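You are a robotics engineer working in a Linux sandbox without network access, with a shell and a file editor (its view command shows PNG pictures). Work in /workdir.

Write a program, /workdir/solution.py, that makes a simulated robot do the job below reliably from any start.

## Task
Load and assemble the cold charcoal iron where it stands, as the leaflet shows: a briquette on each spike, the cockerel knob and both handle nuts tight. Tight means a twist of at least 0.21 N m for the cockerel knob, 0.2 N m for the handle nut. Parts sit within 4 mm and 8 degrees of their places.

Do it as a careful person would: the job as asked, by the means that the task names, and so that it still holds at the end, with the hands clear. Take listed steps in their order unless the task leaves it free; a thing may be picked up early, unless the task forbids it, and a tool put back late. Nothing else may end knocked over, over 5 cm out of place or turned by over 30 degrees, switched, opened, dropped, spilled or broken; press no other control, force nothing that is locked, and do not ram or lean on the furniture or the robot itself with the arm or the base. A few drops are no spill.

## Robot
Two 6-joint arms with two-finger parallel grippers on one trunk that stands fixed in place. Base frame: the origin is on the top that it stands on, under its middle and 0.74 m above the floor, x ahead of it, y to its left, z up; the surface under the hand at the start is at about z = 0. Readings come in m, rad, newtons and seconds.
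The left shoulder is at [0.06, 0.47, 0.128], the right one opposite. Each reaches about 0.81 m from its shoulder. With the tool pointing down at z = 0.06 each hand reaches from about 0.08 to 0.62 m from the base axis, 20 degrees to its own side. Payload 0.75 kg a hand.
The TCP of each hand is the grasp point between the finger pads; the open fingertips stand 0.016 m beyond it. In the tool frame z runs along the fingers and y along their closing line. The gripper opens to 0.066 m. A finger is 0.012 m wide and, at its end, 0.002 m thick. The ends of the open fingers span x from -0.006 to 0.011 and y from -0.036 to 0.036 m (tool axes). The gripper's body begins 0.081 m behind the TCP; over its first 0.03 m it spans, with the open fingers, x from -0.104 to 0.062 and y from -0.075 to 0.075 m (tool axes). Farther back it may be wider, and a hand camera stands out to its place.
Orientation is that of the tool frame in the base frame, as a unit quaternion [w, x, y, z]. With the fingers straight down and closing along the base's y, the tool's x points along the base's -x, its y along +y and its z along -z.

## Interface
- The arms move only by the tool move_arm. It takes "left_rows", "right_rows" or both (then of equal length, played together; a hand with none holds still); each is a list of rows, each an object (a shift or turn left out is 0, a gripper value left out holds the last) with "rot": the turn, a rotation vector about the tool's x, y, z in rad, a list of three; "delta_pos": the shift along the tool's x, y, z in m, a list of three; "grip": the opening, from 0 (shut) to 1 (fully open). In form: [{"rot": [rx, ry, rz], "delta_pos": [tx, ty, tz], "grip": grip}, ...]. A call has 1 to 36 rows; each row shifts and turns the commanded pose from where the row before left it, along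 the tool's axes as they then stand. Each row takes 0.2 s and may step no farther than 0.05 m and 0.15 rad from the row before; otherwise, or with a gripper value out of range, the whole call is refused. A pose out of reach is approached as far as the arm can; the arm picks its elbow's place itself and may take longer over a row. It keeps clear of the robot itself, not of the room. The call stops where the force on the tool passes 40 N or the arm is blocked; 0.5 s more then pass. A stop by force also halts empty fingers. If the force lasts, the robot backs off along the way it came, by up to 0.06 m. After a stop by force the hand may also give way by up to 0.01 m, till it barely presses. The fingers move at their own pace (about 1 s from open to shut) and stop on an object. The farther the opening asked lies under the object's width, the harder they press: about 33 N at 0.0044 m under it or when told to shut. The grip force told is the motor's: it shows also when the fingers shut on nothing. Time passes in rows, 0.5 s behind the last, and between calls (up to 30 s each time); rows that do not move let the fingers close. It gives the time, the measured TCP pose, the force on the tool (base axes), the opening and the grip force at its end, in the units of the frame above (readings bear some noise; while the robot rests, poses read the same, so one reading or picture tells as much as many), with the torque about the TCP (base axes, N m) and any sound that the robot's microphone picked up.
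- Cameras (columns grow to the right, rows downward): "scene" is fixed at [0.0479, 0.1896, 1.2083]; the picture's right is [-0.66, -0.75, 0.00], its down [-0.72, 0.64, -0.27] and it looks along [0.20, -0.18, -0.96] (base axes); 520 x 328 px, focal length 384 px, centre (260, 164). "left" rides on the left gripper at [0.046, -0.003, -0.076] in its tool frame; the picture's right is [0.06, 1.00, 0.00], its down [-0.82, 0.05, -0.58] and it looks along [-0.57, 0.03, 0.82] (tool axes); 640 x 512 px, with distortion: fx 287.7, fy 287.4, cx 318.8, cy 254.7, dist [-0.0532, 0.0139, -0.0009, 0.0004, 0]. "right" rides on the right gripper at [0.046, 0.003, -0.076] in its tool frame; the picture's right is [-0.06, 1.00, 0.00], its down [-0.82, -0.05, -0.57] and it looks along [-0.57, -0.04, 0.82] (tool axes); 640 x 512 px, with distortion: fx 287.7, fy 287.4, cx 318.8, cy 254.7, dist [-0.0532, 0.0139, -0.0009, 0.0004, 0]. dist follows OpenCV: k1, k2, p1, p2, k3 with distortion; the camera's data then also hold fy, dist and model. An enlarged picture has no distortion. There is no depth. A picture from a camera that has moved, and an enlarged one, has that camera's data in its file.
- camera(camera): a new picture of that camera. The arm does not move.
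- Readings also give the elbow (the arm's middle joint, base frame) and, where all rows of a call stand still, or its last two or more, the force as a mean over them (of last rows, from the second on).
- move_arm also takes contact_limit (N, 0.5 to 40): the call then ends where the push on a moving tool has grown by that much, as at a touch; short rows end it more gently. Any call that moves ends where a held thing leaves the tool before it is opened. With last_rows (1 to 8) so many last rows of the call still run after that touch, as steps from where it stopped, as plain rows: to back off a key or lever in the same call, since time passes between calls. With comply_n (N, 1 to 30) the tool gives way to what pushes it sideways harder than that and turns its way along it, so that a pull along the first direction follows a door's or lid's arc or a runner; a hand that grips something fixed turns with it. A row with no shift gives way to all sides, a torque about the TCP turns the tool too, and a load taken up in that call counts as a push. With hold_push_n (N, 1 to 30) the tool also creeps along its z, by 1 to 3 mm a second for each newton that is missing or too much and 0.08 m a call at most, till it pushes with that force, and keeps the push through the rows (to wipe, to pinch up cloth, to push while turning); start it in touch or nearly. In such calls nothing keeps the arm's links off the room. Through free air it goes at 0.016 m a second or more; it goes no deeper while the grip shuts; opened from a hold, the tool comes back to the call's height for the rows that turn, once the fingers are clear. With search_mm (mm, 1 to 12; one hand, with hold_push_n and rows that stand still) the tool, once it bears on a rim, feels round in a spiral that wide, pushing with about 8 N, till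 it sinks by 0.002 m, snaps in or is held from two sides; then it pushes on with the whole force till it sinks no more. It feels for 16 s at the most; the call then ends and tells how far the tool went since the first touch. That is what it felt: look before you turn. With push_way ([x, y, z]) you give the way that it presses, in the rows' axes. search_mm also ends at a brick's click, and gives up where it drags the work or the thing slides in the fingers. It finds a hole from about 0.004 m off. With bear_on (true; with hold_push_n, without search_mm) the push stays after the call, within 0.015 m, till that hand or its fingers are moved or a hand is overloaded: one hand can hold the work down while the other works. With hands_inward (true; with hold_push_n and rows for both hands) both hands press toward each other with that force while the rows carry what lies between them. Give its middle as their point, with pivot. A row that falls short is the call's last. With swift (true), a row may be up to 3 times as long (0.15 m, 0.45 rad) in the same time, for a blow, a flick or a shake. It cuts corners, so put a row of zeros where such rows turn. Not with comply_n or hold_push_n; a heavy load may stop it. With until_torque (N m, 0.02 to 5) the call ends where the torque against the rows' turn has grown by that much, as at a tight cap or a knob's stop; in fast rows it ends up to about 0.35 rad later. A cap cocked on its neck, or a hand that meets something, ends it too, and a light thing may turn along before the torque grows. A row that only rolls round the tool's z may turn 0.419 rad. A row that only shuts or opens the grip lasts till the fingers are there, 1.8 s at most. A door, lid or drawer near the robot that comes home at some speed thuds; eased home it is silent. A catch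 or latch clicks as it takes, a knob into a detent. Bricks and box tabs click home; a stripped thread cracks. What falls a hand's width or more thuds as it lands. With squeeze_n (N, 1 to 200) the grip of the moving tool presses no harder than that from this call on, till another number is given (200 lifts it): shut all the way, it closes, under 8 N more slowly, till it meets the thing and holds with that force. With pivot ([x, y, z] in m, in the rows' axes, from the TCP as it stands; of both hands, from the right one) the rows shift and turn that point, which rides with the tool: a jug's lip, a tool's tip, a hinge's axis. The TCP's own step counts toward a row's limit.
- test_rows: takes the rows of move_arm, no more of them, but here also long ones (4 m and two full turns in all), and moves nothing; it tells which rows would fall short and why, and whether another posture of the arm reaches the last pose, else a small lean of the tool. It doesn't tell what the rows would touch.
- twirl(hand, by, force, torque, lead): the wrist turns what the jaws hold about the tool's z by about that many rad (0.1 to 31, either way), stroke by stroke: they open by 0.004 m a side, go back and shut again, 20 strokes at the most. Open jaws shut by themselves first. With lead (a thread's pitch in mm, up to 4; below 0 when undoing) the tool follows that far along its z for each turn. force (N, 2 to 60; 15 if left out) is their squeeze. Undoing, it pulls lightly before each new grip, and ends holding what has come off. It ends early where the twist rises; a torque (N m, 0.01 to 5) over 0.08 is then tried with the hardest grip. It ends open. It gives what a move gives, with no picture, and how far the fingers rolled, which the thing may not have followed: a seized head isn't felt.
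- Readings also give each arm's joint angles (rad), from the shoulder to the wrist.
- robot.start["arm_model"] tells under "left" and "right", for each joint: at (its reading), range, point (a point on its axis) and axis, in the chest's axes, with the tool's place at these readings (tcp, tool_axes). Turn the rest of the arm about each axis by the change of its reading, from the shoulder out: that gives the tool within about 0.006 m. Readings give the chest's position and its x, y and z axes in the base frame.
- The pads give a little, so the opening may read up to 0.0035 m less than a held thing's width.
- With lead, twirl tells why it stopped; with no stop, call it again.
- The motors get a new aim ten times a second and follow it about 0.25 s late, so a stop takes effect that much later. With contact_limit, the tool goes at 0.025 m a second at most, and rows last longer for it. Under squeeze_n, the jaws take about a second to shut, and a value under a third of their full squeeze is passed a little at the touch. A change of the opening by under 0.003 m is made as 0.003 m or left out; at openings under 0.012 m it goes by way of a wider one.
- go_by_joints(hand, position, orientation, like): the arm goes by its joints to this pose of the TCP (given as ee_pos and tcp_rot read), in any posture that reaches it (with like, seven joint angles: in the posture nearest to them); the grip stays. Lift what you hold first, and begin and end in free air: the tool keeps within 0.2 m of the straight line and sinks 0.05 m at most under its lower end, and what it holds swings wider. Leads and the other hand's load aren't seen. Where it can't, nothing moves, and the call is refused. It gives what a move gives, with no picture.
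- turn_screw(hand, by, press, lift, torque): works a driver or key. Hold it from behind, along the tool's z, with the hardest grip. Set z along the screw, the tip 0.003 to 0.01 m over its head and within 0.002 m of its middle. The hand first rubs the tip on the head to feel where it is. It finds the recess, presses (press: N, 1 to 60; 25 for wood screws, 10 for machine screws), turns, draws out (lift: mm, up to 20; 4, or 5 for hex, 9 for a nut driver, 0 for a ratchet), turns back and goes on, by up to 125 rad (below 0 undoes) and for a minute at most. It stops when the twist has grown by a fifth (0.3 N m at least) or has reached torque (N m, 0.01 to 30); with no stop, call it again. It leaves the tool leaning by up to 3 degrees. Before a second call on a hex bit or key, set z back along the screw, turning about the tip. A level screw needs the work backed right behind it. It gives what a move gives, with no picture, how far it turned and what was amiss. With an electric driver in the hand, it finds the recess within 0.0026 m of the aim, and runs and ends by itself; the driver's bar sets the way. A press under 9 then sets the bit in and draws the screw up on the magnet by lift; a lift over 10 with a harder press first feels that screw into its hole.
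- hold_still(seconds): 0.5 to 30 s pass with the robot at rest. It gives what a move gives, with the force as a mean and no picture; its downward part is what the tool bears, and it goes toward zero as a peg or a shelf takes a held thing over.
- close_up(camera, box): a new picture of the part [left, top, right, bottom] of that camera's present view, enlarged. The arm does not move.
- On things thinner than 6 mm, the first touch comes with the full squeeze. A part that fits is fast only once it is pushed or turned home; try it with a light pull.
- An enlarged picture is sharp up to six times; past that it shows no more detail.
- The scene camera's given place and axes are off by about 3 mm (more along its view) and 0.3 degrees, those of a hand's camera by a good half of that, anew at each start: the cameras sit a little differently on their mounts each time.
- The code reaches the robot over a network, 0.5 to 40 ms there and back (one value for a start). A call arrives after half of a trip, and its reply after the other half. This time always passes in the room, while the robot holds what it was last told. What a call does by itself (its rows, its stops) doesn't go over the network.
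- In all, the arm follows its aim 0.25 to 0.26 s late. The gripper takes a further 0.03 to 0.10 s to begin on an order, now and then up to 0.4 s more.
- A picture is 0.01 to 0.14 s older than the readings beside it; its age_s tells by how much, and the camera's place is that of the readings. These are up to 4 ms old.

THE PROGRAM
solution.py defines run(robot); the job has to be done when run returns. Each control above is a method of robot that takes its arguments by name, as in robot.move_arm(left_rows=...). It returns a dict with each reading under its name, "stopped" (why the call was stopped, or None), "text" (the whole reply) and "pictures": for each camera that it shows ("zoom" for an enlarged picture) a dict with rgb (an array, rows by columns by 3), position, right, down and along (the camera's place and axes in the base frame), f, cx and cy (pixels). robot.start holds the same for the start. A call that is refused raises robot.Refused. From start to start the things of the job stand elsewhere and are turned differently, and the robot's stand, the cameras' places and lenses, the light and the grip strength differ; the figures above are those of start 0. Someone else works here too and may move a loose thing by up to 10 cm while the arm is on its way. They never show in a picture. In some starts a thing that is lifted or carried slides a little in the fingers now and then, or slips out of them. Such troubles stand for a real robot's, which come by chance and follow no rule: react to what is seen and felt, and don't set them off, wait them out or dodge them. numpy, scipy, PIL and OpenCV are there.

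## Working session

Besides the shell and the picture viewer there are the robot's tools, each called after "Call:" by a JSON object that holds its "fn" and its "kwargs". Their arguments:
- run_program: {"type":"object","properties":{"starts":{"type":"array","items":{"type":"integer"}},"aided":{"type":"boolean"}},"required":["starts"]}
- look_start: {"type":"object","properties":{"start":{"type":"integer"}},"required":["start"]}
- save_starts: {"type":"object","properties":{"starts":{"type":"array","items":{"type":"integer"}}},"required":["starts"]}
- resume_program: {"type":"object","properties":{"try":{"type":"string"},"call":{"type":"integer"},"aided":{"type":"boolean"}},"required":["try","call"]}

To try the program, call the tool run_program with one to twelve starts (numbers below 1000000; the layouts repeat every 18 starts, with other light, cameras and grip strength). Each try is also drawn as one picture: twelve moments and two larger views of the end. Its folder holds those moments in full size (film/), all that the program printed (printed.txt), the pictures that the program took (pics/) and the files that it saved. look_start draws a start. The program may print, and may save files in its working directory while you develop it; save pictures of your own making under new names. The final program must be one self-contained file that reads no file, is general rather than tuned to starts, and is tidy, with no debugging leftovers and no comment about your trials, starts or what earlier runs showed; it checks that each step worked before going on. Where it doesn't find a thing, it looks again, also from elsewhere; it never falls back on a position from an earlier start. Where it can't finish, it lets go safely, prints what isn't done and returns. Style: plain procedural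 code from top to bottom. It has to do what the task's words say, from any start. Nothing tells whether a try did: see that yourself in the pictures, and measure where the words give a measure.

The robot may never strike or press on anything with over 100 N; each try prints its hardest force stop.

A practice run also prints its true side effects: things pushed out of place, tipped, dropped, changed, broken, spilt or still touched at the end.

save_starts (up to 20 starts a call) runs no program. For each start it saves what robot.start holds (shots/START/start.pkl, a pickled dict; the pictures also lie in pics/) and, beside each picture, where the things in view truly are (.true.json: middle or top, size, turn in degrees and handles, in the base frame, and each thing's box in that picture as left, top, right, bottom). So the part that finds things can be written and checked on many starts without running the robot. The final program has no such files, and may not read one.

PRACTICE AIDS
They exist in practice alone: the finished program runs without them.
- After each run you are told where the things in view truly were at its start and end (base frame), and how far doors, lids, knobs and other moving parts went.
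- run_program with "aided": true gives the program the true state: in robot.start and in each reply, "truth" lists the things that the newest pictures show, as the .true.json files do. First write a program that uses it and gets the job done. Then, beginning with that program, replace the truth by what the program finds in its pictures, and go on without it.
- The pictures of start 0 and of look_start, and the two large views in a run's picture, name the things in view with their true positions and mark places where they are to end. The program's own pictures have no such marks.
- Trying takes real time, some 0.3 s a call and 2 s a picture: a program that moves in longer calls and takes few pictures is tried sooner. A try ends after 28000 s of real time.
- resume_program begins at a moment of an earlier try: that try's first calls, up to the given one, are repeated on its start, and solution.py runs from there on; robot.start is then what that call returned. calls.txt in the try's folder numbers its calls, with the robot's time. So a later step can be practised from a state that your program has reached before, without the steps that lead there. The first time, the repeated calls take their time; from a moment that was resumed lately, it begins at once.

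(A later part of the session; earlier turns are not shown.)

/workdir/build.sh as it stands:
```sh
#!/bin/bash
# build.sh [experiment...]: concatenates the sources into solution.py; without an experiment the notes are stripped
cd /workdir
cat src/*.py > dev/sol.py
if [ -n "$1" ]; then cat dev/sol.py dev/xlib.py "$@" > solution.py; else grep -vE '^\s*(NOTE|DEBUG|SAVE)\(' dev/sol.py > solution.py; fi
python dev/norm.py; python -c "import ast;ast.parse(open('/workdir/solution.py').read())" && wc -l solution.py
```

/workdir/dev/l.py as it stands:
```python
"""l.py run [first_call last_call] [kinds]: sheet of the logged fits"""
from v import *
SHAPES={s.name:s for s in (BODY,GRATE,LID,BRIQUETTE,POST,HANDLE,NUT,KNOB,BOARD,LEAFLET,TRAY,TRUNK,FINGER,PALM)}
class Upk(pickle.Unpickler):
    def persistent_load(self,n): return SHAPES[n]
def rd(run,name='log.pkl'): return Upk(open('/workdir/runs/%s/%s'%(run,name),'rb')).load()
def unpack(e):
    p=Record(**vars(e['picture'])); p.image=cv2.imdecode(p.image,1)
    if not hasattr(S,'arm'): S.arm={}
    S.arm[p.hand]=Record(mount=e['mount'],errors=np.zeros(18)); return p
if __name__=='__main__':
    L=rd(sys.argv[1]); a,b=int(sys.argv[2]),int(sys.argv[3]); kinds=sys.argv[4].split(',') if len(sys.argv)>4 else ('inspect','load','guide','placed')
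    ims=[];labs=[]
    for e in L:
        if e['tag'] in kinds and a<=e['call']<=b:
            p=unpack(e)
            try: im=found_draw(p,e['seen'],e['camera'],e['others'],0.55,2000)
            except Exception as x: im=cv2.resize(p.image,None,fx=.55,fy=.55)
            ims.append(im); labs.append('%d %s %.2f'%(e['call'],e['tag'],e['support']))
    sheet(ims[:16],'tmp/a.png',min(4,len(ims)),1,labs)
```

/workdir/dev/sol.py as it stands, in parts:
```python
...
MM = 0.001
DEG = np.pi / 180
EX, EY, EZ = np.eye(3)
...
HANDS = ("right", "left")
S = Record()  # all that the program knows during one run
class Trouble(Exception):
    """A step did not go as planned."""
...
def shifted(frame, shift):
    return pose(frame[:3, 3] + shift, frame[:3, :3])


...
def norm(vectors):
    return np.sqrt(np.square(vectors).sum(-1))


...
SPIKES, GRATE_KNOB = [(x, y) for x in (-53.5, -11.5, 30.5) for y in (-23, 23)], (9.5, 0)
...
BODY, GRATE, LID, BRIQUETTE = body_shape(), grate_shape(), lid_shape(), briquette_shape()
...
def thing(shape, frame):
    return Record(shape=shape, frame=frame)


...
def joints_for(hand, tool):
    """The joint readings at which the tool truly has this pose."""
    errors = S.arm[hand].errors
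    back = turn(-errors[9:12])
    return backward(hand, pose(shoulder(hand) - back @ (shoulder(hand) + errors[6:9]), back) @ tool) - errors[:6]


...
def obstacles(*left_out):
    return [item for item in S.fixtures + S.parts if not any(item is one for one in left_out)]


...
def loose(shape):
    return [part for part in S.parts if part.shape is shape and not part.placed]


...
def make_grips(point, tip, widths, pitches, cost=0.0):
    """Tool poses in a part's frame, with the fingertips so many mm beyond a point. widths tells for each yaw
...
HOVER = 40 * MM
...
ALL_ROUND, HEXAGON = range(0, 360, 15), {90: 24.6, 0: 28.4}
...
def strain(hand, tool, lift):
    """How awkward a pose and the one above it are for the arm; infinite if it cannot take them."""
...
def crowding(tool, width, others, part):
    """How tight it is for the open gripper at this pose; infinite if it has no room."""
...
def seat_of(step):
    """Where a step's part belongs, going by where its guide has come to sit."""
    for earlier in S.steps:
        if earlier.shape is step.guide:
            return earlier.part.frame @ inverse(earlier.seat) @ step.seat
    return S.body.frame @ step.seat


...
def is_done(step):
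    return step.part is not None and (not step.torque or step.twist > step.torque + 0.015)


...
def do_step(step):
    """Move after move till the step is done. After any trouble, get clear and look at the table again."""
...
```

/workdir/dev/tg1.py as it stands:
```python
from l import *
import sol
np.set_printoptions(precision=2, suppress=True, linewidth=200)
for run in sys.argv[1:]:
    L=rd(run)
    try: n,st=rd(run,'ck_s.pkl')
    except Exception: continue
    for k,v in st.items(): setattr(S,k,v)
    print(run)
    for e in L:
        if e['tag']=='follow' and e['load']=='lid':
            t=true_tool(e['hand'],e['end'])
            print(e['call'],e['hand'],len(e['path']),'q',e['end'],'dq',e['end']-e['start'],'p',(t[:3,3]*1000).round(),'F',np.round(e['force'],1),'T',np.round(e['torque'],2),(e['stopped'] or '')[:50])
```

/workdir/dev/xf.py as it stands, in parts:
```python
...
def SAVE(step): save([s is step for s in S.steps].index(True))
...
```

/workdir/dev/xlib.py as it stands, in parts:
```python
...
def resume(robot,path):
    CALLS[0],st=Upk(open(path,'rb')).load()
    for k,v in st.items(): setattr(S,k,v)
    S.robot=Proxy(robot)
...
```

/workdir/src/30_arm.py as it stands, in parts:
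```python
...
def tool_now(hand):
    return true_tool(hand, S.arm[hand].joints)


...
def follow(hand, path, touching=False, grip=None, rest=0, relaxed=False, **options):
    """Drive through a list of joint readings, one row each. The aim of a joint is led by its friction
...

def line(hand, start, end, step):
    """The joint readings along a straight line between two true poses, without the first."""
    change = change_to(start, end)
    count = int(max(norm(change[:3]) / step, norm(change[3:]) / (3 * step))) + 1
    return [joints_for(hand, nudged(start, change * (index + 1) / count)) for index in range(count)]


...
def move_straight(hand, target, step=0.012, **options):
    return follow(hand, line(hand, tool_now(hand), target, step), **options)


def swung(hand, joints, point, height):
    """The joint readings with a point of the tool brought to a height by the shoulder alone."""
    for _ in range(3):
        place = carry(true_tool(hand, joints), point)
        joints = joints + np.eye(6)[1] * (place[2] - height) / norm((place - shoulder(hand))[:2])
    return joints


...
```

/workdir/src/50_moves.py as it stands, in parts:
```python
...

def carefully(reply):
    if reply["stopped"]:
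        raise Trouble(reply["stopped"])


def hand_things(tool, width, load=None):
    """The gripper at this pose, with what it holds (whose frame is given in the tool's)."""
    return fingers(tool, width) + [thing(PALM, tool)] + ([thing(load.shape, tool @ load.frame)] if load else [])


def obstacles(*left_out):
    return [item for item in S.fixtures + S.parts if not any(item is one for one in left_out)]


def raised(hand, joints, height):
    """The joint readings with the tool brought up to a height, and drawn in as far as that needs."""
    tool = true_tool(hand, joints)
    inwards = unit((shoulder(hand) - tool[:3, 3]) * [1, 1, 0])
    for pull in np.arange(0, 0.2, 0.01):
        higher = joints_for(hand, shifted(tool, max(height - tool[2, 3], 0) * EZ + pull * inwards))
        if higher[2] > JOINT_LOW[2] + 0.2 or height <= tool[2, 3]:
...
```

```bash
cd /workdir && export OMP_NUM_THREADS=1 && cut -c1-150 runs/039_start123/detail.txt; sed -i "s/try: n,st=rd(run,'ck_s.pkl')/try: n,st=rd(run,'ck_6.pkl')/" dev/tg1.py; python dev/tg1.py 039_start123 | cut -c1-200
```

```text
[428] TROUBLE no way to take a briquette
[429] checkpoint l429
[429] look again at [301.6 -71.8 108.7]
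[439] iron [ 0.1  0.3 -0.1 -0.   0.1 -0. ] 0.97 2068.5
[439] in seat briquette 6 [ 0.8  1.4 12.8  4.  -2.9 -2.3] 0.46 384.3
[439] looked 0 [('briquette', 1)]
[485] iron [-0.2  0.2 -0.1 -0.  -0.   0.1] 0.99 2372.2
[485] looked 1 []
[485] MOVE briquette right pitch -52 cost 4.2 [  61. -342.   13.] tilt 90 -> [ 300. -320.] tilt 0
[488] inspect briquette [ 0.1  0.  -0.4  0.2 -0.3 -0.1] sup 0.93 len 223
[495] grip briquette [0.2 0.2 1. ] [ 0.8 -0.  -1.  -0.2  0.2  0.3] 27.5
[497] load briquette [-1.4 -0.2  0.8 -1.4 -4.4 -0.7] sup 0.91 len 220
[500] load briquette [-0.4 -0.   0.4 -2.5 -0.5 -2.6] sup 0.97 len 218
[502] down briquette [-0.7  0.7 -0.4 -0.2  0.2  0.1]
[504] MOVE briquette right pitch 6 cost 0.4 [ 299. -319.   29.] tilt 0 FINAL
[506] inspect briquette [ 0.5 -0.5  0.3  0.  -0.   0.4] sup 0.99 len 159
[514] grip briquette [-0.9  0.1 -0.3] [ 0.8  0.3  0.4 -0.   0.3  0.2] 23.8
[516] load briquette [-0.  -0.1 -0.2 -0.4  0.4 -0.7] sup 0.98 len 128
[518] guide body [ 0.2 -0.5  0.1 -0.  -0.  -0. ] sup 0.97 len 616
[520] load briquette [ 0.1 -0.  -0.1 -0.   0.   0.1] sup 0.92 len 128
[530] entry briquette [-0.2  0.  -9.3]
[531] seat briquette [ 1.2  0.8 -0.7 -0.  -0.2 -0.1]
[534] placed briquette [ 1.   1.2  1.   0.2 -0.  -0.4] sup 0.99 len 164
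[534] checkpoint 6
[534] MOVE lid left pitch 25 cost 3.0 [422. 195.   8.] tilt 0 FINAL
[538] inspect lid [ 0.1 -0.3 -0.1 -0.1  0.  -0.1] sup 0.98 len 722
[546] grip lid [-0.1 -1.4  0.8] [ 0.6  0.7 -0.6 -0.3  0.1 -0.2] 19.7
[548] load lid [ 1.1  0.1  0.  -0.9  1.  -0.5] sup 0.98 len 531
[550] guide body [-0.2  0.4 -0.1  0.   0.  -0. ] sup 0.99 len 406
[552] load lid [-0.  0.  0.  0.  0.  0.] sup 1.00 len 531
[557] entry lid [-0.   0.8 -8.7]
[558] load lid [ 0.  -0.1  0.1  0.3  0.2  0.2] sup 0.98 len 526
[559] seat lid [ 0.2 -0.5  0.5 -0.   0.   0.4]
[560] load lid [-0.   0.1  0.2 -0.5 -0.1  0. ] sup 0.99 len 508
[563] placed lid [-0.6 -0.8  0.4 -0.1 -0.   0.1] sup 0.97 len 618
[563] checkpoint 7
[566] real 187 s, cpu 13 s
039_start123
547 left 3 q [ 0.8   0.27  1.89 -0.48  0.75 -2.02] dq [-0.   -0.05 -0.02  0.06  0.09 -0.08] p [414. 200.  53.] F [  2.9  -1.  -14.5] T [-0.19 -0.22 -0.21] 
549 left 21 q [ 1.39  0.48  1.15 -0.47  1.42 -1.69] dq [ 0.58  0.21 -0.74  0.02  0.67  0.33] p [243. -11. 172.] F [ -2.3  17.9 -11. ] T [-0.33  0.12 -0.14] 
551 left 8 q [ 1.24  0.71  0.88 -0.44  1.4  -1.83] dq [-0.15  0.23 -0.27  0.03 -0.03 -0.14] p [327. -40. 131.] F [-5.4 15.  -8.1] T [-0.19 -0.18 -0.09] 
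553 left 3 q [ 1.25  0.73  0.88 -0.43  1.41 -1.83] dq [ 0.01  0.02 -0.    0.01  0.01 -0.  ] p [322. -41. 118.] F [-2.8  7.6 -5. ] T [ 0.14 -0.08 -0.02] 
554 left 1 q [ 1.25  0.73  0.88 -0.43  1.4  -1.83] dq [-0.    0.   -0.    0.   -0.01  0.  ] p [322. -42. 118.] F [ 1.6 -5.3 -5.3] T [0.33 0.09 0.06] 
555 left 1 q [ 1.25  0.73  0.88 -0.43  1.4  -1.83] dq [ 0. -0. -0. -0. -0.  0.] p [322. -42. 118.] F [ 1.9 -3.4 -6.8] T [-0.12 -0.2  -0.09] 
556 left 1 q [ 1.25  0.73  0.88 -0.43  1.4  -1.83] dq [ 0.  0. -0. -0.  0.  0.] p [322. -41. 118.] F [ 2.6 -1.6 -7.3] T [-0.3   0.03 -0.14] 
557 left 3 q [ 1.25  0.77  0.87 -0.43  1.42 -1.84] dq [ 0.    0.03 -0.01  0.    0.01 -0.  ] p [322. -41. 101.] F [-6.  18.2 -7.7] T [-0.07 -0.04 -0.07] 
559 left 2 q [ 1.25  0.75  0.93 -0.44  1.35 -1.8 ] dq [ 0.   -0.02  0.06 -0.01 -0.06  0.03] p [322. -41.  96.] F [  9.1 -26.7  -2.7] T [0.26 0.22 0.24] 
```

```bash
cd /workdir && grep -n "follow(\|move_straight(" src/*.py | cut -c1-170
```

```text
src/30_arm.py:92:def follow(hand, path, touching=False, grip=None, rest=0, relaxed=False, **options):
src/30_arm.py:132:def move_straight(hand, target, step=0.012, **options):
src/30_arm.py:133:    return follow(hand, line(hand, tool_now(hand), target, step), **options)
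src/30_arm.py:166:        follow(hand, [goal])
src/50_moves.py:67:    carefully(follow(hand, best_path, grip=width, rest=1))
src/80_handle.py:71:    return follow(hand, reached)
src/80_handle.py:91:    carefully(move_straight(hand, tool, 0.008))
src/80_handle.py:135:    carefully(move_straight(hand, shifted(tool, EZ * 6 * MM)))
src/80_handle.py:136:    carefully(move_straight(hand, shifted(tool, -EZ * 2 * MM), 0.003, touching=True))
src/80_handle.py:209:    carefully(move_straight(hand, target, 0.006, touching=True))
src/80_handle.py:211:        carefully(move_straight(hand, shifted(target, -EZ * 2 * MM), 0.006, touching=True))
src/80_handle.py:217:    carefully(follow(hand, np.linspace(arm.joints, swung(hand, arm.joints, tip, height), 4)[1:], touching=True))
src/80_handle.py:219:        carefully(follow(hand, [swung(hand, arm.joints, tip, height - 2 * MM)], touching=True))
src/80_handle.py:243:        carefully(move_straight(hand, shifted(tool, EZ * (step.depth + 6 * MM)), 0.008))
src/80_handle.py:254:        carefully(move_straight(hand, shifted(tool, EZ * (step.depth + 9 * MM)), 0.006))
src/85_screw.py:12:    return follow(hand, sweep(joints, np.r_[joints[:5], angle]), **options)
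src/85_screw.py:124:    carefully(move_straight(hand, around(hand, part, part.frame[:3, 3]), 0.006))
src/88_recover.py:97:        follow(hand, [arm.joints], rest=5)
src/88_recover.py:109:        move_straight(hand, tool, 0.004, touching=True)
```

```bash
cd /workdir && python - <<'EOF'
import re
def sub(path, old, new):
    s=open(path).read()
    assert old in s, (path, old)
    open(path,'w').write(s.replace(old,new))
sub('src/50_moves.py','''def carefully(reply):
    if reply["stopped"]:
        raise Trouble(reply["stopped"])


''','')
sub('src/50_moves.py','carefully(follow(hand, best_path, grip=width, rest=1))','drive(hand, best_path, grip=width, rest=1)')
sub('src/30_arm.py','''def line(hand, start''','''def carefully(reply):
    if reply["stopped"]:
        raise Trouble(reply["stopped"])


def drive(hand, path, touching=False, **options):
    """Follow a path to its end. In a stretched and loaded arm the friction of shoulder and elbow can add up
    to a force reading that stops it in free air; then these two go on by turns."""
    arm = S.arm[hand]
    reply = follow(hand, path, touching, **options)
    if "force" in str(reply["stopped"]) and arm.load and arm.joints[2] < 1.3 and not touching:
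        for joints in path[norm(path - arm.joints).argmin():]:
            if joints[1] < arm.joints[1]:
                carefully(follow(hand, [np.r_[arm.joints[0], joints[1], arm.joints[2:]]]))
            carefully(follow(hand, [np.r_[joints[0], max(joints[1], arm.joints[1]), joints[2:]]], relaxed=True))
    else:
        carefully(reply)


def line(hand, start''')
sub('src/30_arm.py','''def move_straight(hand, target, step=0.012, **options):
    return follow(hand, line(hand, tool_now(hand), target, step), **options)''','''def move_straight(hand, target, step=0.012, touching=False):
    drive(hand, line(hand, tool_now(hand), target, step), touching)''')
for p in ('src/80_handle.py','src/85_screw.py'):
    s=open(p).read()
    s=re.sub(r'carefully\((move_straight\(.*\))\)\n', r'\1\n', s)
    open(p,'w').write(s)
sub('src/80_handle.py','carefully(follow(hand, np.linspace(arm.joints, swung(hand, arm.joints, tip, height), 4)[1:], touching=True))','drive(hand, np.linspace(arm.joints, swung(hand, arm.joints, tip, height), 4)[1:], touching=True)')
sub('src/80_handle.py','carefully(follow(hand, [swung(hand, arm.joints, tip, height - 2 * MM)], touching=True))','drive(hand, [swung(hand, arm.joints, tip, height - 2 * MM)], touching=True)')
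sub('src/88_recover.py','move_straight(hand, tool, 0.004, touching=True)','follow(hand, line(hand, tool_now(hand), tool, 0.004), touching=True)')
EOF
grep -n "move_straight(" src/*.py | cut -c1-150
cat > dev/x15.py <<'EOF'
CK='/workdir/runs/039_start123/ck_6.pkl'
def begin(robot):
    resume(robot._r,CK); S.robot=robot
    KEEP[0]=S.steps
KEEP=[0]; N=[0]
def make_steps(): return KEEP[0]
_is_down=is_down
def is_down(move,height,watched):
    r=_is_down(move,height,watched); N[0]+=1
    return r and N[0]>6
_rise=rise
def rise(hand,height):
    r=_rise(hand,height)
    if S.arm[hand].load and N[0] in (3,6) and abs(height-25*MM)<1e-9: raise Trouble('forced')
    return r
def assemble():
    for step in S.steps[:8]:
        if not is_done(step): do_step(step); SAVE(step)
EOF
./build.sh dev/x15.py dev/xf.py; head -3 runs/039_start123/calls.txt; tail -2 runs/039_start123/calls.txt
```

```text
src/30_arm.py:151:def move_straight(hand, target, step=0.012, touching=False):
src/80_handle.py:91:    move_straight(hand, tool, 0.008)
src/80_handle.py:135:    move_straight(hand, shifted(tool, EZ * 6 * MM))
src/80_handle.py:136:    move_straight(hand, shifted(tool, -EZ * 2 * MM), 0.003, touching=True)
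src/80_handle.py:209:    move_straight(hand, target, 0.006, touching=True)
src/80_handle.py:211:        move_straight(hand, shifted(target, -EZ * 2 * MM), 0.006, touching=True)
src/80_handle.py:243:        move_straight(hand, shifted(tool, EZ * (step.depth + 6 * MM)), 0.008)
src/80_handle.py:254:        move_straight(hand, shifted(tool, EZ * (step.depth + 9 * MM)), 0.006)
src/85_screw.py:124:    move_straight(hand, around(hand, part, part.frame[:3, 3]), 0.006)
2136 solution.py
1 2.4 s move_arm
2 7.3 s move_arm
3 7.3 s close_up
565 753.4 s move_arm
566 754.1 s move_arm
```

Call:
{"fn": "resume_program", "kwargs": {"try": "039_start123", "call": 534}}

```text
start 123: the program ran to its end; ended at 900 s after 167 calls; force stops 17, the hardest at 40 N; side effects: none; picture: runs/040_start123/film.png
truly, at the start (base frame, m): fire grate middle [0.226, 0.237, 0.033], turned 131.0 degrees; charcoal briquette middle [0.231, -0.233, 0.029], turned -145.0 degrees; charcoal briquette middle [0.094, -0.312, 0.021], turned 145.0 degrees; charcoal briquette middle [0.178, -0.398, 0.012], turned 52.0 degrees; charcoal briquette middle [0.31, -0.225, 0.029], turned -90.0 degrees; charcoal briquette middle [0.341, -0.405, 0.029], turned -159.0 degrees; charcoal briquette middle [0.272, -0.369, 0.029], turned -93.0 degrees; iron lid middle [0.422, 0.177, 0.056], turned -90.0 degrees; handle post middle [0.481, -0.181, 0.036], turned -64.0 degrees; handle post middle [0.436, -0.206, 0.036], turned -104.0 degrees; wooden handle middle [0.385, -0.285, 0.018], turned -90.0 degrees; cockerel knob middle [0.512, -0.045, 0.015], turned 86.0 degrees; handle nut middle [0.439, -0.25, 0.016], turned 52.0 degrees; handle nut middle [0.475, -0.403, 0.016], turned -141.0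 degrees; teal t-shirt middle [0.389, 0.459, 0.036], its own corners (two of the hem, then the upper outer ends) [[0.385, 0.538, 0.005], [0.393, 0.466, 0.005], [0.291, 0.41, 0.005], [0.466, 0.514, 0.005]], the middle of its top edge [0.366, 0.375, 0.009], 21% lying open; washing tray middle [0.38, 0.462, 0.03], turned -90.0 degrees
truly, at the end (base frame, m): fire grate middle [0.325, -0.04, 0.045], turned -90.0 degrees; charcoal briquette middle [0.349, 0.017, 0.05], turned -150.0 degrees; charcoal briquette middle [0.348, -0.068, 0.05], turned -31.0 degrees; charcoal briquette middle [0.302, -0.07, 0.05], turned 90.0 degrees; charcoal briquette middle [0.302, 0.015, 0.05], turned -30.0 degrees; charcoal briquette middle [0.349, -0.027, 0.05], turned -151.0 degrees; charcoal briquette middle [0.302, -0.025, 0.05], turned -90.0 degrees; iron lid middle [0.416, 0.179, 0.056], turned -90.0 degrees; handle post middle [0.481, -0.181, 0.036], turned -64.0 degrees; handle post middle [0.436, -0.206, 0.036], turned -104.0 degrees; wooden handle middle [0.385, -0.285, 0.018], turned -90.0 degrees; cockerel knob middle [0.512, -0.045, 0.015], turned 87.0 degrees; handle nut middle [0.439, -0.25, 0.016], turned 52.0 degrees; handle nut middle [0.475, -0.403, 0.016], turned -141.0 degrees; teal t-shirt middle [0.389, 0.459, 0.036], its own corners (two of the hem, then the upper outer ends) [[0.385, 0.538, 0.005], [0.393, 0.466, 0.005], [0.291, 0.41, 0.005], [0.466, 0.514, 0.005]], the middle of its top edge [0.366, 0.375, 0.009], 21% lying open; washing tray middle [0.38, 0.462, 0.03], turned -90.0 degrees
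lid: forced
lid: stopped in row 1 (left hand): the force on the tool passed its limit at 40 N (the readings are from after the stop); the commanded pose is now the measured one
lid: stopped in row 1 (left hand): the force on the tool passed its limit at 40 N (the readings are from after the stop); the commanded pose is now the measured one
lid: stopped in row 2 (left hand): the force on the tool passed its limit at 40 N (the readings are from after the stop); the commanded pose is now the measured one
lid: stopped in row 1 (left hand): the force on the tool passed its limit at 40 N (the readings are from after the stop); the commanded pose is now the measured one
lid: forced
lid: stopped in row 1 (left hand): the force on the tool passed its limit at 40 N (the readings are from after the stop); the commanded pose is now the measured one
lid: stopped in row 1 (left hand): the force on the tool passed its limit at 40 N (the readings are from after the stop); the commanded pose is now the measured one
Giving up: the lid could not be fitted
Not done: lid, cockerel knob, rear post, front post, handle, rear nut, front nut
```

```bash
cd /workdir && export OMP_NUM_THREADS=1 && cp runs/039_start123/ck_6.pkl runs/040_start123/ && sed -i "s/np.set_printoptions(precision=2/np.set_printoptions(precision=3/; s/'q',e\['end'\],'dq',e\['end'\]-e\['start'\]/'q',e['end'][1:3],'want',(e['path'][-1]-e['start'])[1:3],'dq',(e['end']-e['start'])[1:3],'lead',e['lead'][1:3]/; s/,'T',np.round(e\['torque'\],2)//; s/\[:50\]/[:17]/" dev/tg1.py; python dev/tg1.py 040_start123 | cut -c1-200 | head -120
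```

```text
040_start123
546 left 3 q [0.267 1.885] want [-0.065 -0.039] dq [-0.05  -0.027] lead [-0.011 -0.005] p [417. 199.  56.] F [  2.   -1.4 -15.1] 
548 left 21 q [0.47 1.16] want [ 0.211 -0.731] dq [ 0.203 -0.725] lead [-0.012 -0.006] p [242.  -9. 172.] F [ -3.8  18.9 -10.6] 
550 left 8 q [0.704 0.894] want [ 0.241 -0.276] dq [ 0.234 -0.266] lead [ 0.014 -0.006] p [324. -37. 130.] F [-6.9 20.8 -8.2] 
552 left 2 q [0.726 0.894] want [0.019 0.002] dq [ 0.021 -0.   ] lead [ 0.016 -0.006] p [323. -41. 118.] F [-3.2  8.  -3.8] 
553 left 1 q [0.726 0.894] want [0. 0.] dq [0. 0.] lead [0.014 0.004] p [323. -41. 118.] F [ 1.5 -8.8 -4.3] 
554 left 3 q [0.752 0.892] want [0.023 0.   ] dq [ 0.026 -0.002] lead [-0.002  0.002] p [323. -40. 103.] F [-4.9 15.3 -5.4] 
556 left 4 q [0.75  0.884] want [-0.029 -0.005] dq [-0.002 -0.009] lead [0.013 0.004] p [323. -40. 107.] F [ 10.2 -27.1 -12.7] 
557 left 3 q [0.748 0.805] want [-0.002 -0.079] dq [-0.001 -0.078] lead [-0.016 -0.003] p [323. -41. 132.] F [  6.7 -16.8 -13.7] 
559 left 2 q [0.748 0.831] want [-0.023  0.087] dq [-0.001  0.026] lead [-0.015 -0.006] p [322. -40. 124.] F [ -5.9  20.8 -10.2] stopped in row 2 
560 left 1 q [0.748 0.82 ] want [-0.012  0.   ] dq [ 0.    -0.011] lead [0. 0.] p [322. -40. 127.] F [ 1.6 -4.9 -8.6] 
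561 left 1 q [0.748 0.853] want [0.   0.03] dq [-0.     0.033] lead [-0.016  0.006] p [322. -41. 117.] F [  5.2 -14.6  -2.2] 
562 left 1 q [0.743 0.851] want [-0.023  0.   ] dq [-0.004 -0.003] lead [0.    0.003] p [322. -41. 121.] F [  2.8  -7.3 -13.6] 
563 left 1 q [0.738 0.892] want [0.    0.041] dq [-0.005  0.041] lead [-0.016 -0.   ] p [323. -41. 111.] F [  6.3 -22.5  -4. ] 
564 left 1 q [0.737 0.901] want [-0.022  0.017] dq [-0.001  0.009] lead [0.005 0.006] p [322. -40. 109.] F [ 0.1  2.  -3. ] stopped in row 1 
565 left 1 q [0.737 0.908] want [-0.021  0.008] dq [0.    0.007] lead [0. 0.] p [322. -40. 107.] F [  8.2 -25.4  -3.9] 
566 left 1 q [0.735 0.918] want [-0.021  0.001] dq [-0.003  0.01 ] lead [-0.016  0.006] p [323. -40. 105.] F [  8.6 -21.3 -12. ] 
567 left 1 q [0.734 0.911] want [-0.019 -0.009] dq [-0.    -0.007] lead [-0.016 -0.003] p [323. -40. 108.] F [  7.9 -22.6 -16.6] 
568 left 1 q [0.734 0.911] want [-0.018 -0.002] dq [-0. -0.] lead [-0.016 -0.006] p [322. -41. 108.] F [-1.3  2.9 -3.7] stopped in row 1 
569 left 1 q [0.733 0.911] want [-0.018 -0.001] dq [-0.     0.001] lead [0. 0.] p [322. -40. 108.] F [  7.6 -23.   -5.3] 
570 left 1 q [0.73  0.908] want [-0.018 -0.002] dq [-0.004 -0.003] lead [-0.016 -0.006] p [323. -39. 111.] F [  7.9 -22.2  -8.6] 
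571 left 1 q [0.729 0.909] want [-0.014  0.001] dq [-0.     0.001] lead [-0.016 -0.005] p [323. -40. 111.] F [-0.8  3.5 -3.2] stopped in row 1 
572 left 3 q [0.743 0.916] want [0.011 0.   ] dq [0.014 0.007] lead [0. 0.] p [323. -40. 101.] F [ 2.1 -1.6  1.3] 
574 left 4 q [0.75  0.878] want [-0.019 -0.033] dq [ 0.007 -0.038] lead [ 0.013 -0.007] p [323. -40. 108.] F [  0.7  -1.7 -13.1] 
575 left 3 q [0.748 0.815] want [-0.002 -0.08 ] dq [-0.002 -0.064] lead [-0.016 -0.002] p [320. -40. 128.] F [  3.1  -6.2 -12.5] 
577 left 2 q [0.727 0.862] want [-0.027  0.071] dq [-0.021  0.047] lead [-0.013 -0.006] p [322. -41. 123.] F [ 10.5 -30.4  -4.1] 
578 left 1 q [0.726 0.867] want [0. 0.] dq [-0.001  0.005] lead [-0.016  0.006] p [324. -40. 122.] F [ 1.7 -5.5 -7.1] 
579 left 1 q [0.726 0.869] want [0. 0.] dq [-0.     0.002] lead [ 0.001 -0.005] p [325. -42. 122.] F [  7.5 -21.2  -3. ] 
580 left 1 q [0.726 0.869] want [0. 0.] dq [-0.001 -0.   ] lead [ 0.001 -0.006] p [325. -41. 122.] F [ 2.  -6.2 -8.8] 
581 left 1 q [0.725 0.869] want [0. 0.] dq [-0.001  0.   ] lead [ 0.002 -0.006] p [324. -41. 122.] F [ 3.5 -8.9 -7.7] 
582 left 3 q [0.735 0.87 ] want [0.029 0.   ] dq [0.01 0.  ] lead [ 0.002 -0.006] p [324. -40. 116.] F [-0.1  0.8 -0.8] 
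583 left 1 q [0.741 0.871] want [0.022 0.   ] dq [0.006 0.001] lead [ 0.034 -0.007] p [324. -39. 112.] F [-0.4  0.6 -2.4] 
585 left 2 q [0.74  0.884] want [-0.021  0.006] dq [-0.002  0.013] lead [ 0.031 -0.007] p [322. -39. 109.] F [-0.8  3.5 -3.1] stopped in row 2 
586 left 1 q [0.74  0.883] want [-0.009  0.   ] dq [ 0.    -0.001] lead [0. 0.] p [322. -39. 109.] F [ 0.3 -2.3 -7.9] 
587 left 1 q [0.74  0.883] want [ 0.    -0.009] dq [-0. -0.] lead [-0.016  0.001] p [323. -39. 109.] F [ 1.9 -6.3 -4.1] 
588 left 1 q [0.737 0.876] want [-0.019  0.   ] dq [-0.002 -0.007] lead [ 0.    -0.006] p [323. -40. 113.] F [ 10.4 -28.4  -5.7] 
589 left 1 q [0.737 0.876] want [0. 0.] dq [-0.  0.] lead [-0.016  0.006] p [324. -40. 113.] F [ 0.7 -4.1 -7. ] 
590 left 3 q [0.737 0.787] want [ 0.001 -0.085] dq [-0.    -0.089] lead [0.    0.002] p [324. -41. 140.] F [ -3.5  10.2 -11.7] 
591 left 1 q [0.736 0.787] want [0. 0.] dq [-0.  0.] lead [ 0.004 -0.002] p [324. -41. 140.] F [  4.1 -10.5  -5.6] 
592 left 25 q [0.733 0.843] want [-0.501  1.072] dq [-0.003  0.056] lead [0.001 0.004] p [331. -31. 125.] F [-7.7 18.7 -8.5] stopped in row 3 
593 left 1 q [0.733 0.838] want [-0.023  0.   ] dq [ 0.    -0.005] lead [0. 0.] p [329. -32. 126.] F [  3.6  -8.8 -11.8] 
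594 left 1 q [0.733 0.825] want [ 0.    -0.006] dq [-0.001 -0.013] lead [-0.016  0.005] p [331. -35. 131.] F [ 2.9 -6.1 -7.4] 
595 left 1 q [0.733 0.834] want [-0.049  0.   ] dq [-0.     0.009] lead [0.001 0.   ] p [330. -34. 128.] F [-2.9  7.1 -4.7] stopped in row 1 
596 left 1 q [0.732 0.849] want [0. 0.] dq [-0.     0.015] lead [0. 0.] p [330. -32. 123.] F [ 1.3 -5.7 -2.1] 
597 left 1 q [0.732 0.846] want [ 0.001 -0.037] dq [ 0.    -0.004] lead [ 0.    -0.006] p [329. -30. 124.] F [ -5.3  11.8 -11.2] 
598 left 25 q [0.726 0.88 ] want [-0.498  1.014] dq [-0.007  0.034] lead [ 0.004 -0.006] p [343. -16. 116.] F [-8.9 21.5 -9.3] stopped in row 5 
599 left 1 q [0.727 0.879] want [-0.02  0.  ] dq [ 0.001 -0.001] lead [0. 0.] p [341. -18. 116.] F [  8.1 -19.8  -8.1] 
600 left 1 q [0.727 0.878] want [ 0.    -0.009] dq [-0.    -0.001] lead [-0.016  0.001] p [336. -21. 117.] F [ -1.3   0.3 -10.6] 
601 left 1 q [0.725 0.873] want [-0.049  0.   ] dq [-0.002 -0.005] lead [ 0.    -0.006] p [336. -22. 119.] F [ 0.2 -1.8 -2.3] stopped in row 1 
602 left 1 q [0.725 0.873] want [0. 0.] dq [0.001 0.   ] lead [0. 0.] p [336. -21. 119.] F [-2.3  4.2 -4.1] 
603 left 2 q [0.73  0.819] want [ 0.001 -0.064] dq [ 0.004 -0.054] lead [-0.001 -0.   ] p [335. -21. 132.] F [ -8.6  22.3 -10.4] 
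604 left 24 q [0.722 0.909] want [-0.495  1.04 ] dq [-0.008  0.09 ] lead [-0.001 -0.006] p [350.  -3. 109.] F [-8.7 20.7 -8.4] stopped in row 4 
605 left 1 q [0.72  0.908] want [-0.046  0.   ] dq [-0.002 -0.001] lead [0. 0.] p [350.  -4. 110.] F [ 14.3 -32.3  -9.7] 
606 left 1 q [0.718 0.908] want [0.    0.002] dq [-0.002 -0.   ] lead [-0.016  0.001] p [350.  -5. 112.] F [ 10.  -22.5  -6.1] 
607 left 1 q [0.711 0.908] want [-0.07  0.  ] dq [-0.007  0.001] lead [0.002 0.006] p [350.  -5. 115.] F [-1.9  3.7 -3.2] stopped in row 2 
608 left 1 q [0.712 0.909] want [0. 0.] dq [0.    0.001] lead [0. 0.] p [350.  -5. 115.] F [-1.7  4.7 -3.1] 
609 left 3 q [0.712 0.841] want [-0.    -0.089] dq [ 0.    -0.068] lead [-0.    -0.001] p [349.  -3. 135.] F [ -7.4  15.8 -10.9] 
610 left 23 q [0.704 0.929] want [-0.477  1.018] dq [-0.008  0.087] lead [-0.001 -0.006] p [363.  14. 112.] F [-9.1 19.  -8.4] stopped in row 4 
611 left 1 q [0.701 0.927] want [-0.048  0.   ] dq [-0.004 -0.001] lead [0. 0.] p [362.  13. 115.] F [ 15.3 -28.8 -10.2] 
612 left 1 q [0.7  0.93] want [0.    0.007] dq [-0.001  0.003] lead [-0.016  0.001] p [362.  12. 114.] F [  9.4 -19.8  -5.8] 
613 left 1 q [0.695 0.932] want [-0.07  0.  ] dq [-0.004  0.002] lead [0.001 0.006] p [361.  10. 116.] F [-1.8  2.5 -2.9] stopped in row 1 
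614 left 1 q [0.696 0.932] want [0. 0.] dq [0.001 0.   ] lead [0. 0.] p [360.  10. 116.] F [ 1.3 -1.1 -2.4] 
615 left 3 q [0.697 0.849] want [-0.001 -0.098] dq [ 0.001 -0.083] lead [-0.001 -0.   ] p [360.  11. 140.] F [ -8.2  16.9 -10.9] 
616 left 23 q [0.256 1.849] want [-0.462  1.011] dq [-0.441  1.   ] lead [-0.004 -0.006] p [419. 194.  69.] F [ 0.8 -1.1  0.6] 
617 left 9 q [0.312 1.908] want [0.051 0.058] dq [0.056 0.059] lead [-0.009  0.006] p [419. 196.  33.] F [-4.3  1.2 11.8] 
637 left 3 q [0.252 1.915] want [-0.067 -0.038] dq [-0.047 -0.034] lead [-0.002 -0.003] p [412. 198.  53.] F [  2.2  -1.6 -15.3] 
639 left 22 q [0.475 1.15 ] want [ 0.223 -0.758] dq [ 0.222 -0.765] lead [-0.012 -0.006] p [242. -10. 172.] F [ -3.9  17.4 -10.7] 
641 left 8 q [0.703 0.895] want [ 0.237 -0.266] dq [ 0.228 -0.255] lead [0.014 0.001] p [323. -40. 131.] F [-4.6 13.6 -6.5] 
643 left 2 q [0.71 0.92] want [0.003 0.034] dq [0.007 0.025] lead [ 0.016 -0.006] p [322. -41. 122.] F [-0.5  0.3 -0.8] 
644 left 1 q [0.711 0.922] want [0. 0.] dq [0.001 0.002] lead [0.011 0.006] p [324. -41. 122.] F [-0.9  2.9 -7.1] 
645 left 1 q [0.711 0.922] want [0. 0.] dq [-0.     0.001] lead [-0.005 -0.002] p [324. -41. 122.] F [  3.  -10.5  -3.9] 
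646 left 1 q [0.71  0.923] want [0. 0.] dq [-0.     0.001] lead [-0.005 -0.002] p [323. -42. 121.] F [ 2.3 -7.5 -4.6] 
647 left 1 q [0.711 0.922] want [0. 0.] dq [ 0.    -0.001] lead [-0.004 -0.003] p [322. -41. 121.] F [ 0.   5.1 -7.3] 
648 left 1 q [0.71  0.929] want [0. 0.] dq [-0.     0.007] lead [-0.005 -0.002] p [322. -41. 119.] F [  4.7 -16.4  -2.4] 
649 left 1 q [0.71  0.929] want [0. 0.] dq [-0.  0.] lead [-0.004 -0.006] p [323. -40. 120.] F [ -3.7  13.3 -11.1] 
650 left 1 q [0.71  0.929] want [0. 0.] dq [-0. -0.] lead [-0.004 -0.006] p [323. -40. 120.] F [-1.6  6.7 -8.6] 
651 left 1 q [0.71  0.937] want [0. 0.] dq [0.    0.007] lead [-0.004 -0.006] p [324. -42. 118.] F [  6.6 -19.9  -4. ] 
652 left 3 q [0.719 0.941] want [0.018 0.   ] dq [0.009 0.005] lead [-0.004 -0.006] p [324. -41. 111.] F [-2.5  4.3 -2.9] 
653 left 1 q [0.723 0.942] want [0.01 0.  ] dq [0.004 0.   ] lead [ 0.025 -0.011] p [324. -41. 109.] F [-1.2  4.9 -2.4] 
655 left 3 q [0.721 0.932] want [-0.018 -0.021] dq [-0.002 -0.01 ] lead [ 0.022 -0.007] p [321. -40. 112.] F [  4.5 -12.6 -14.6] 
656 left 3 q [0.714 0.845] want [-0.005 -0.075] dq [-0.007 -0.087] lead [-0.016 -0.006] p [322. -41. 143.] F [  1.7  -6.5 -12.8] 
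658 left 3 q [0.7   0.916] want [-0.015  0.093] dq [-0.014  0.072] lead [-0.014  0.006] p [325. -42. 128.] F [  9.2 -30.   -3.4] 
659 left 1 q [0.688 0.956] want [-0.009  0.038] dq [-0.012  0.04 ] lead [-0.016  0.006] p [324. -40. 122.] F [  9.7 -28.8  -5.5] 
660 left 1 q [0.687 0.972] want [0. 0.] dq [-0.002  0.016] lead [-0.014  0.004] p [323. -41. 118.] F [  6.5 -24.4  -4.8] 
661 left 1 q [0.686 0.968] want [ 0.004 -0.018] dq [-0.001 -0.004] lead [ 0.004 -0.006] p [324. -38. 120.] F [ -2.8   9.8 -10.1] 
662 left 1 q [0.686 0.956] want [0. 0.] dq [-0.    -0.012] lead [ 0.016 -0.006] p [323. -40. 124.] F [-0.2  1.1 -9. ] 
663 left 3 q [0.701 0.949] want [0.028 0.   ] dq [ 0.016 -0.008] lead [0.    0.006] p [324. -41. 118.] F [-5.2 18.1 -5. ] 
664 left 1 q [0.702 0.948] want [0.02 0.  ] dq [ 0.    -0.001] lead [0.029 0.014] p [324. -41. 118.] F [-5.3 12.3 -1.6] 
666 left 2 q [0.701 0.922] want [-0.003 -0.019] dq [-0.    -0.026] lead [0.036 0.007] p [322. -43. 126.] F [ -2.9   9.6 -12.1] 
667 left 3 q [0.702 0.837] want [-0.001 -0.082] dq [ 0.001 -0.085] lead [0.007 0.001] p [322. -44. 151.] F [ -1.1   3.1 -12.1] 
669 left 4 q [0.687 0.937] want [-0.014  0.11 ] dq [-0.015  0.101] lead [ 0.003 -0.003] p [324. -42. 129.] F [  9.1 -29.   -4.6] 
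670 left 1 q [0.686 0.941] want [0. 0.] dq [-0.002  0.003] lead [-0.015  0.006] p [325. -40. 129.] F [ -0.6   3.5 -10.6] 
671 left 1 q [0.686 0.939] want [0. 0.] dq [ 0.    -0.002] lead [ 0.002 -0.003] p [325. -39. 129.] F [-1.7  4.6 -9.8] 
672 left 1 q [0.68  0.964] want [-0.007  0.024] dq [-0.007  0.025] lead [ 0.002 -0.002] p [324. -41. 125.] F [  8.1 -27.7  -4.5] 
673 left 1 q [0.677 0.968] want [0. 0.] dq [-0.002  0.003] lead [-0.016  0.006] p [324. -41. 125.] F [ -1.4   4.7 -10.8] 
674 left 1 q [0.677 0.967] want [0. 0.] dq [-0. -0.] lead [ 0.002 -0.004] p [324. -41. 126.] F [ -1.    5.7 -11.5] 
675 left 1 q [0.676 0.97 ] want [0. 0.] dq [-0.     0.002] lead [ 0.003 -0.004] p [325. -40. 126.] F [  3.9 -14.3  -6.3] 
676 left 1 q [0.676 0.969] want [0. 0.] dq [-0. -0.] lead [ 0.003 -0.006] p [325. -39. 126.] F [ 2.9 -4.3 -8.3] 
677 left 1 q [0.676 0.969] want [0. 0.] dq [-0. -0.] lead [ 0.003 -0.006] p [325. -40. 126.] F [  4.2 -13.7  -5.5] 
678 left 3 q [0.69  0.968] want [0.026 0.   ] dq [ 0.014 -0.001] lead [ 0.004 -0.006] p [325. -40. 118.] F [-5.2 13.8 -6.6] 
679 left 1 q [0.697 0.965] want [0.016 0.   ] dq [ 0.008 -0.003] lead [ 0.028 -0.005] p [325. -41. 115.] F [-6.5 20.7 -8.8] 
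681 left 3 q [0.695 0.922] want [-0.01  -0.027] dq [-0.002 -0.043] lead [ 0.024 -0.002] p [326. -40. 129.] F [  2.3  -6.4 -13. ] 
682 left 3 q [0.685 0.846] want [ 0.    -0.084] dq [-0.01  -0.076] lead [-0.016  0.006] p [325. -40. 157.] F [  2.1  -2.  -11.9] 
683 left 1 q [0.684 0.844] want [0. 0.] dq [-0.001 -0.002] lead [-0.001 -0.006] p [325. -40. 158.] F [  3.4 -11.9  -4.8] 
684 left 25 q [0.677 0.902] want [-0.48   1.044] dq [-0.007  0.059] lead [0.011 0.002] p [328. -33. 143.] F [ -6.6  17.  -10.1] stopped in row 3 
685 left 1 q [0.671 0.908] want [-0.018  0.   ] dq [-0.006  0.006] lead [0. 0.] p [326. -33. 145.] F [  9.7 -28.9  -3.5] 
686 left 1 q [0.669 0.906] want [ 0.    -0.021] dq [-0.002 -0.002] lead [-0.016 -0.006] p [334. -30. 146.] F [ -1.2   3.7 -11.2] 
687 left 1 q [0.668 0.898] want [-0.035  0.   ] dq [-0.002 -0.008] lead [ 0.002 -0.006] p [335. -31. 150.] F [ 10.5 -30.2 -10.7] 
688 left 1 q [0.667 0.911] want [0.    0.033] dq [-0.001  0.013] lead [-0.016  0.006] p [336. -29. 146.] F [-2.1  5.6 -4.8] stopped in row 1 
689 left 1 q [0.667 0.911] want [0. 0.] dq [ 0.001 -0.   ] lead [0. 0.] p [336. -29. 146.] F [-5.3 14.6 -8.2] 
690 left 23 q [0.665 1.007] want [-0.463  0.977] dq [-0.002  0.097] lead [-0.001  0.   ] p [350. -10. 116.] F [-7.2 18.7 -8.6] stopped in row 4 
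691 left 1 q [0.664 1.006] want [-0.051  0.   ] dq [-0.001 -0.001] lead [0. 0.] p [347. -12. 117.] F [ 12.7 -31.6 -12.3] 
692 left 1 q [0.664 1.006] want [ 0.    -0.007] dq [-0.001 -0.001] lead [-0.016  0.001] p [350. -12. 117.] F [  7.5 -17.8 -12.9] 
693 left 1 q [0.663 1.004] want [-0.076  0.   ] dq [-0.001 -0.002] lead [ 0.001 -0.006] p [350. -13. 118.] F [ 0.5 -0.9 -1.1] stopped in row 1 
694 left 1 q [0.663 1.005] want [0. 0.] dq [0.    0.001] lead [0. 0.] p [350. -12. 118.] F [ 0.4 -0.5 -1.7] 
695 left 2 q [0.664 0.946] want [-0.006 -0.069] dq [ 0.001 -0.059] lead [-0.    -0.001] p [349. -11. 134.] F [ -2.8   6.8 -11.5] 
696 left 23 q [0.214 1.894] want [-0.459  0.942] dq [-0.45   0.948] lead [-0.016 -0.006] p [416. 199.  74.] F [ 0.8 -0.9 -1.3] 
697 left 9 q [0.282 1.935] want [0.063 0.044] dq [0.068 0.041] lead [0.002 0.001] p [416. 197.  38.] F [-1.   0.5  5.5] 
```

```bash
cd /workdir && export OMP_NUM_THREADS=1 && cat > dev/tg6.py <<'EOF'
from l import *
import sol
for run in sys.argv[1:]:
  for idx,shape,pt,tip,w in ((7,LID,(0,0,15),8,20),(0,GRATE,(*GRATE_KNOB,41),9,14)):
    try: n,st=rd(run,'ck_6.pkl' if idx else 'ck_s.pkl')
    except Exception: continue
    for k,v in st.items(): setattr(S,k,v)
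    for h in HANDS: S.arm[h].barred=[]
    step=S.steps[idx]; part=loose(shape)[0]; goal=seat_of(step)
    print(run,shape.name)
    for pitch in (18,25,32,39,45,-32,-39):
        out=[]
        for g in make_grips(pt,tip,dict.fromkeys(ALL_ROUND,w),[pitch]):
            t0=part.frame@g.frame; t1=goal@g.frame
            c0=strain('left',t0,HOVER); c1=strain('left',t1,step.depth+18*MM)
            if c0+c1<np.inf:
                k0=crowding(t0,g.width+8*MM,obstacles(part),part); k1=crowding(t1,g.width+6*MM,obstacles(part),thing(shape,goal))
                if k0+k1<np.inf:
                    q=joints_for('left',shifted(t1,EZ*(step.depth+6*MM))); out.append((q[2],q[1],c0+c1,k0+k1,np.arctan2(-g.frame[1,0],-g.frame[0,0])/DEG,q[5]))
        print('  ',pitch,' | '.join('e %.2f s %.2f st %.1f cr %.1f yaw %.0f j6 %.1f'%o for o in sorted(out,reverse=True)[:3]))
EOF
python dev/tg6.py 039_start123 038_start123 031_start48
```

```text
039_start123 lid
   18 e 0.95 s 0.68 st 0.7 cr 3.1 yaw -105 j6 -2.1 | e 0.81 s 0.76 st 1.2 cr 2.0 yaw -90 j6 -1.9 | e 0.60 s 0.87 st 2.2 cr 3.1 yaw -75 j6 -1.7
   25 e 1.08 s 0.62 st 1.2 cr 2.9 yaw -105 j6 -2.1 | e 0.92 s 0.72 st 0.8 cr 1.3 yaw -90 j6 -1.8 | e 0.67 s 0.85 st 1.8 cr 2.8 yaw -75 j6 -1.6
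   32 e 1.20 s 0.58 st 2.1 cr 2.3 yaw -105 j6 -1.9 | e 1.01 s 0.69 st 0.8 cr 0.6 yaw -90 j6 -1.7 | e 0.73 s 0.84 st 1.6 cr 2.2 yaw -75 j6 -1.6
   39 e 1.29 s 0.55 st 2.6 cr 1.6 yaw -105 j6 -1.8 | e 1.08 s 0.67 st 1.0 cr 0.5 yaw -90 j6 -1.6 | e 0.78 s 0.84 st 1.5 cr 1.5 yaw -75 j6 -1.5
   45 
   -32 e 1.20 s 0.58 st 1.9 cr 2.6 yaw 75 j6 1.2 | e 1.01 s 0.69 st 0.8 cr 0.7 yaw 90 j6 1.4 | e 0.73 s 0.84 st 1.7 cr 2.6 yaw 105 j6 1.6
   -39 e 1.29 s 0.55 st 2.5 cr 1.8 yaw 75 j6 1.4 | e 1.08 s 0.67 st 1.0 cr 0.7 yaw 90 j6 1.5 | e 0.78 s 0.84 st 1.6 cr 1.7 yaw 105 j6 1.6
038_start123 grate
   18 e 1.02 s 0.63 st 1.0 cr 0.0 yaw -135 j6 -2.7 | e 0.99 s 0.65 st 0.3 cr 0.0 yaw 180 j6 2.6 | e 0.96 s 0.67 st 0.5 cr 0.0 yaw -120 j6 -2.4
   25 e 1.22 s 0.53 st 2.0 cr 0.0 yaw -165 j6 2.9 | e 1.20 s 0.55 st 0.6 cr 0.0 yaw -135 j6 -2.7 | e 1.16 s 0.57 st 0.3 cr 0.0 yaw 180 j6 2.5
   32 e 1.37 s 0.47 st 1.6 cr 0.8 yaw -165 j6 2.8 | e 1.35 s 0.48 st 0.5 cr 0.7 yaw -135 j6 -2.6 | e 1.31 s 0.51 st 0.4 cr 0.8 yaw 180 j6 2.4
   39 e 1.48 s 0.43 st 1.2 cr 3.4 yaw -135 j6 -2.4 | e 1.43 s 0.46 st 0.4 cr 1.6 yaw 180 j6 2.3 | e 1.22 s 0.59 st 0.6 cr 1.8 yaw -105 j6 -1.8
   45 
   -32 e 1.37 s 0.47 st 2.0 cr 1.7 yaw 15 j6 -0.3 | e 1.35 s 0.48 st 0.5 cr 1.0 yaw 45 j6 0.6 | e 1.26 s 0.53 st 0.6 cr 0.8 yaw 60 j6 0.9
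   -39 e 1.38 s 0.49 st 0.7 cr 1.7 yaw 60 j6 1.1 | e 1.22 s 0.59 st 0.8 cr 0.2 yaw 75 j6 1.3 | e 1.00 s 0.71 st 0.8 cr 0.0 yaw 90 j6 1.5
031_start48 lid
   18 e 1.39 s 0.42 st 0.6 cr 3.0 yaw -105 j6 -2.1 | e 1.30 s 0.47 st 0.6 cr 1.9 yaw -90 j6 -1.8 | e 1.20 s 0.53 st 0.5 cr 3.0 yaw -75 j6 -1.5
   25 e 1.47 s 0.38 st 1.6 cr 2.8 yaw -105 j6 -1.9 | e 1.36 s 0.45 st 0.7 cr 1.2 yaw -90 j6 -1.7 | e 1.22 s 0.54 st 0.6 cr 2.8 yaw -75 j6 -1.5
   32 e 1.55 s 0.36 st 2.4 cr 2.2 yaw -105 j6 -1.8 | e 1.42 s 0.45 st 1.1 cr 0.5 yaw -90 j6 -1.6 | e 1.25 s 0.55 st 0.7 cr 2.1 yaw -75 j6 -1.4
   39 e 1.63 s 0.35 st 2.6 cr 1.5 yaw -105 j6 -1.6 | e 1.46 s 0.45 st 1.1 cr 0.4 yaw -90 j6 -1.5 | e 1.27 s 0.56 st 0.7 cr 1.5 yaw -75 j6 -1.3
   45 e 1.18 s 0.64 st 0.6 cr 2.6 yaw 120 j6 1.3
   -32 e 1.55 s 0.36 st 2.3 cr 2.5 yaw 75 j6 1.3 | e 1.42 s 0.45 st 1.1 cr 0.6 yaw 90 j6 1.6 | e 1.25 s 0.55 st 0.8 cr 2.5 yaw 105 j6 1.8
   -39 e 1.63 s 0.35 st 2.7 cr 1.7 yaw 75 j6 1.5 | e 1.46 s 0.45 st 1.2 cr 0.7 yaw 90 j6 1.7 | e 1.27 s 0.56 st 0.9 cr 1.6 yaw 105 j6 1.8
031_start48 grate
   18 e 1.44 s 0.38 st 1.1 cr 0.0 yaw -135 j6 -2.7 | e 1.42 s 0.39 st 1.7 cr 0.0 yaw 180 j6 2.6 | e 1.39 s 0.41 st 0.7 cr 0.0 yaw -120 j6 -2.3
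   25 e 1.59 s 0.30 st 3.3 cr 0.0 yaw -165 j6 2.9 | e 1.56 s 0.32 st 0.9 cr 0.0 yaw -135 j6 -2.6 | e 1.55 s 0.33 st 1.9 cr 0.0 yaw 180 j6 2.5
   32 e 1.71 s 0.25 st 3.5 cr 0.8 yaw -165 j6 2.8 | e 1.68 s 0.27 st 1.0 cr 0.7 yaw -135 j6 -2.5 | e 1.66 s 0.28 st 2.1 cr 0.8 yaw 180 j6 2.4
   39 e 1.79 s 0.23 st 1.8 cr 3.0 yaw -135 j6 -2.3 | e 1.76 s 0.25 st 2.8 cr 2.0 yaw 180 j6 2.2 | e 1.57 s 0.37 st 0.5 cr 1.3 yaw -105 j6 -1.7
   45 
   -32 e 1.71 s 0.25 st 2.2 cr 1.7 yaw 15 j6 -0.3 | e 1.68 s 0.27 st 1.0 cr 1.0 yaw 45 j6 0.7 | e 1.61 s 0.32 st 0.7 cr 0.8 yaw 60 j6 1.0
   -39 e 1.70 s 0.29 st 1.1 cr 1.7 yaw 60 j6 1.2 | e 1.57 s 0.37 st 1.7 cr 0.2 yaw 75 j6 1.5 | e 1.40 s 0.48 st 2.3 cr 0.0 yaw 90 j6 1.7
```

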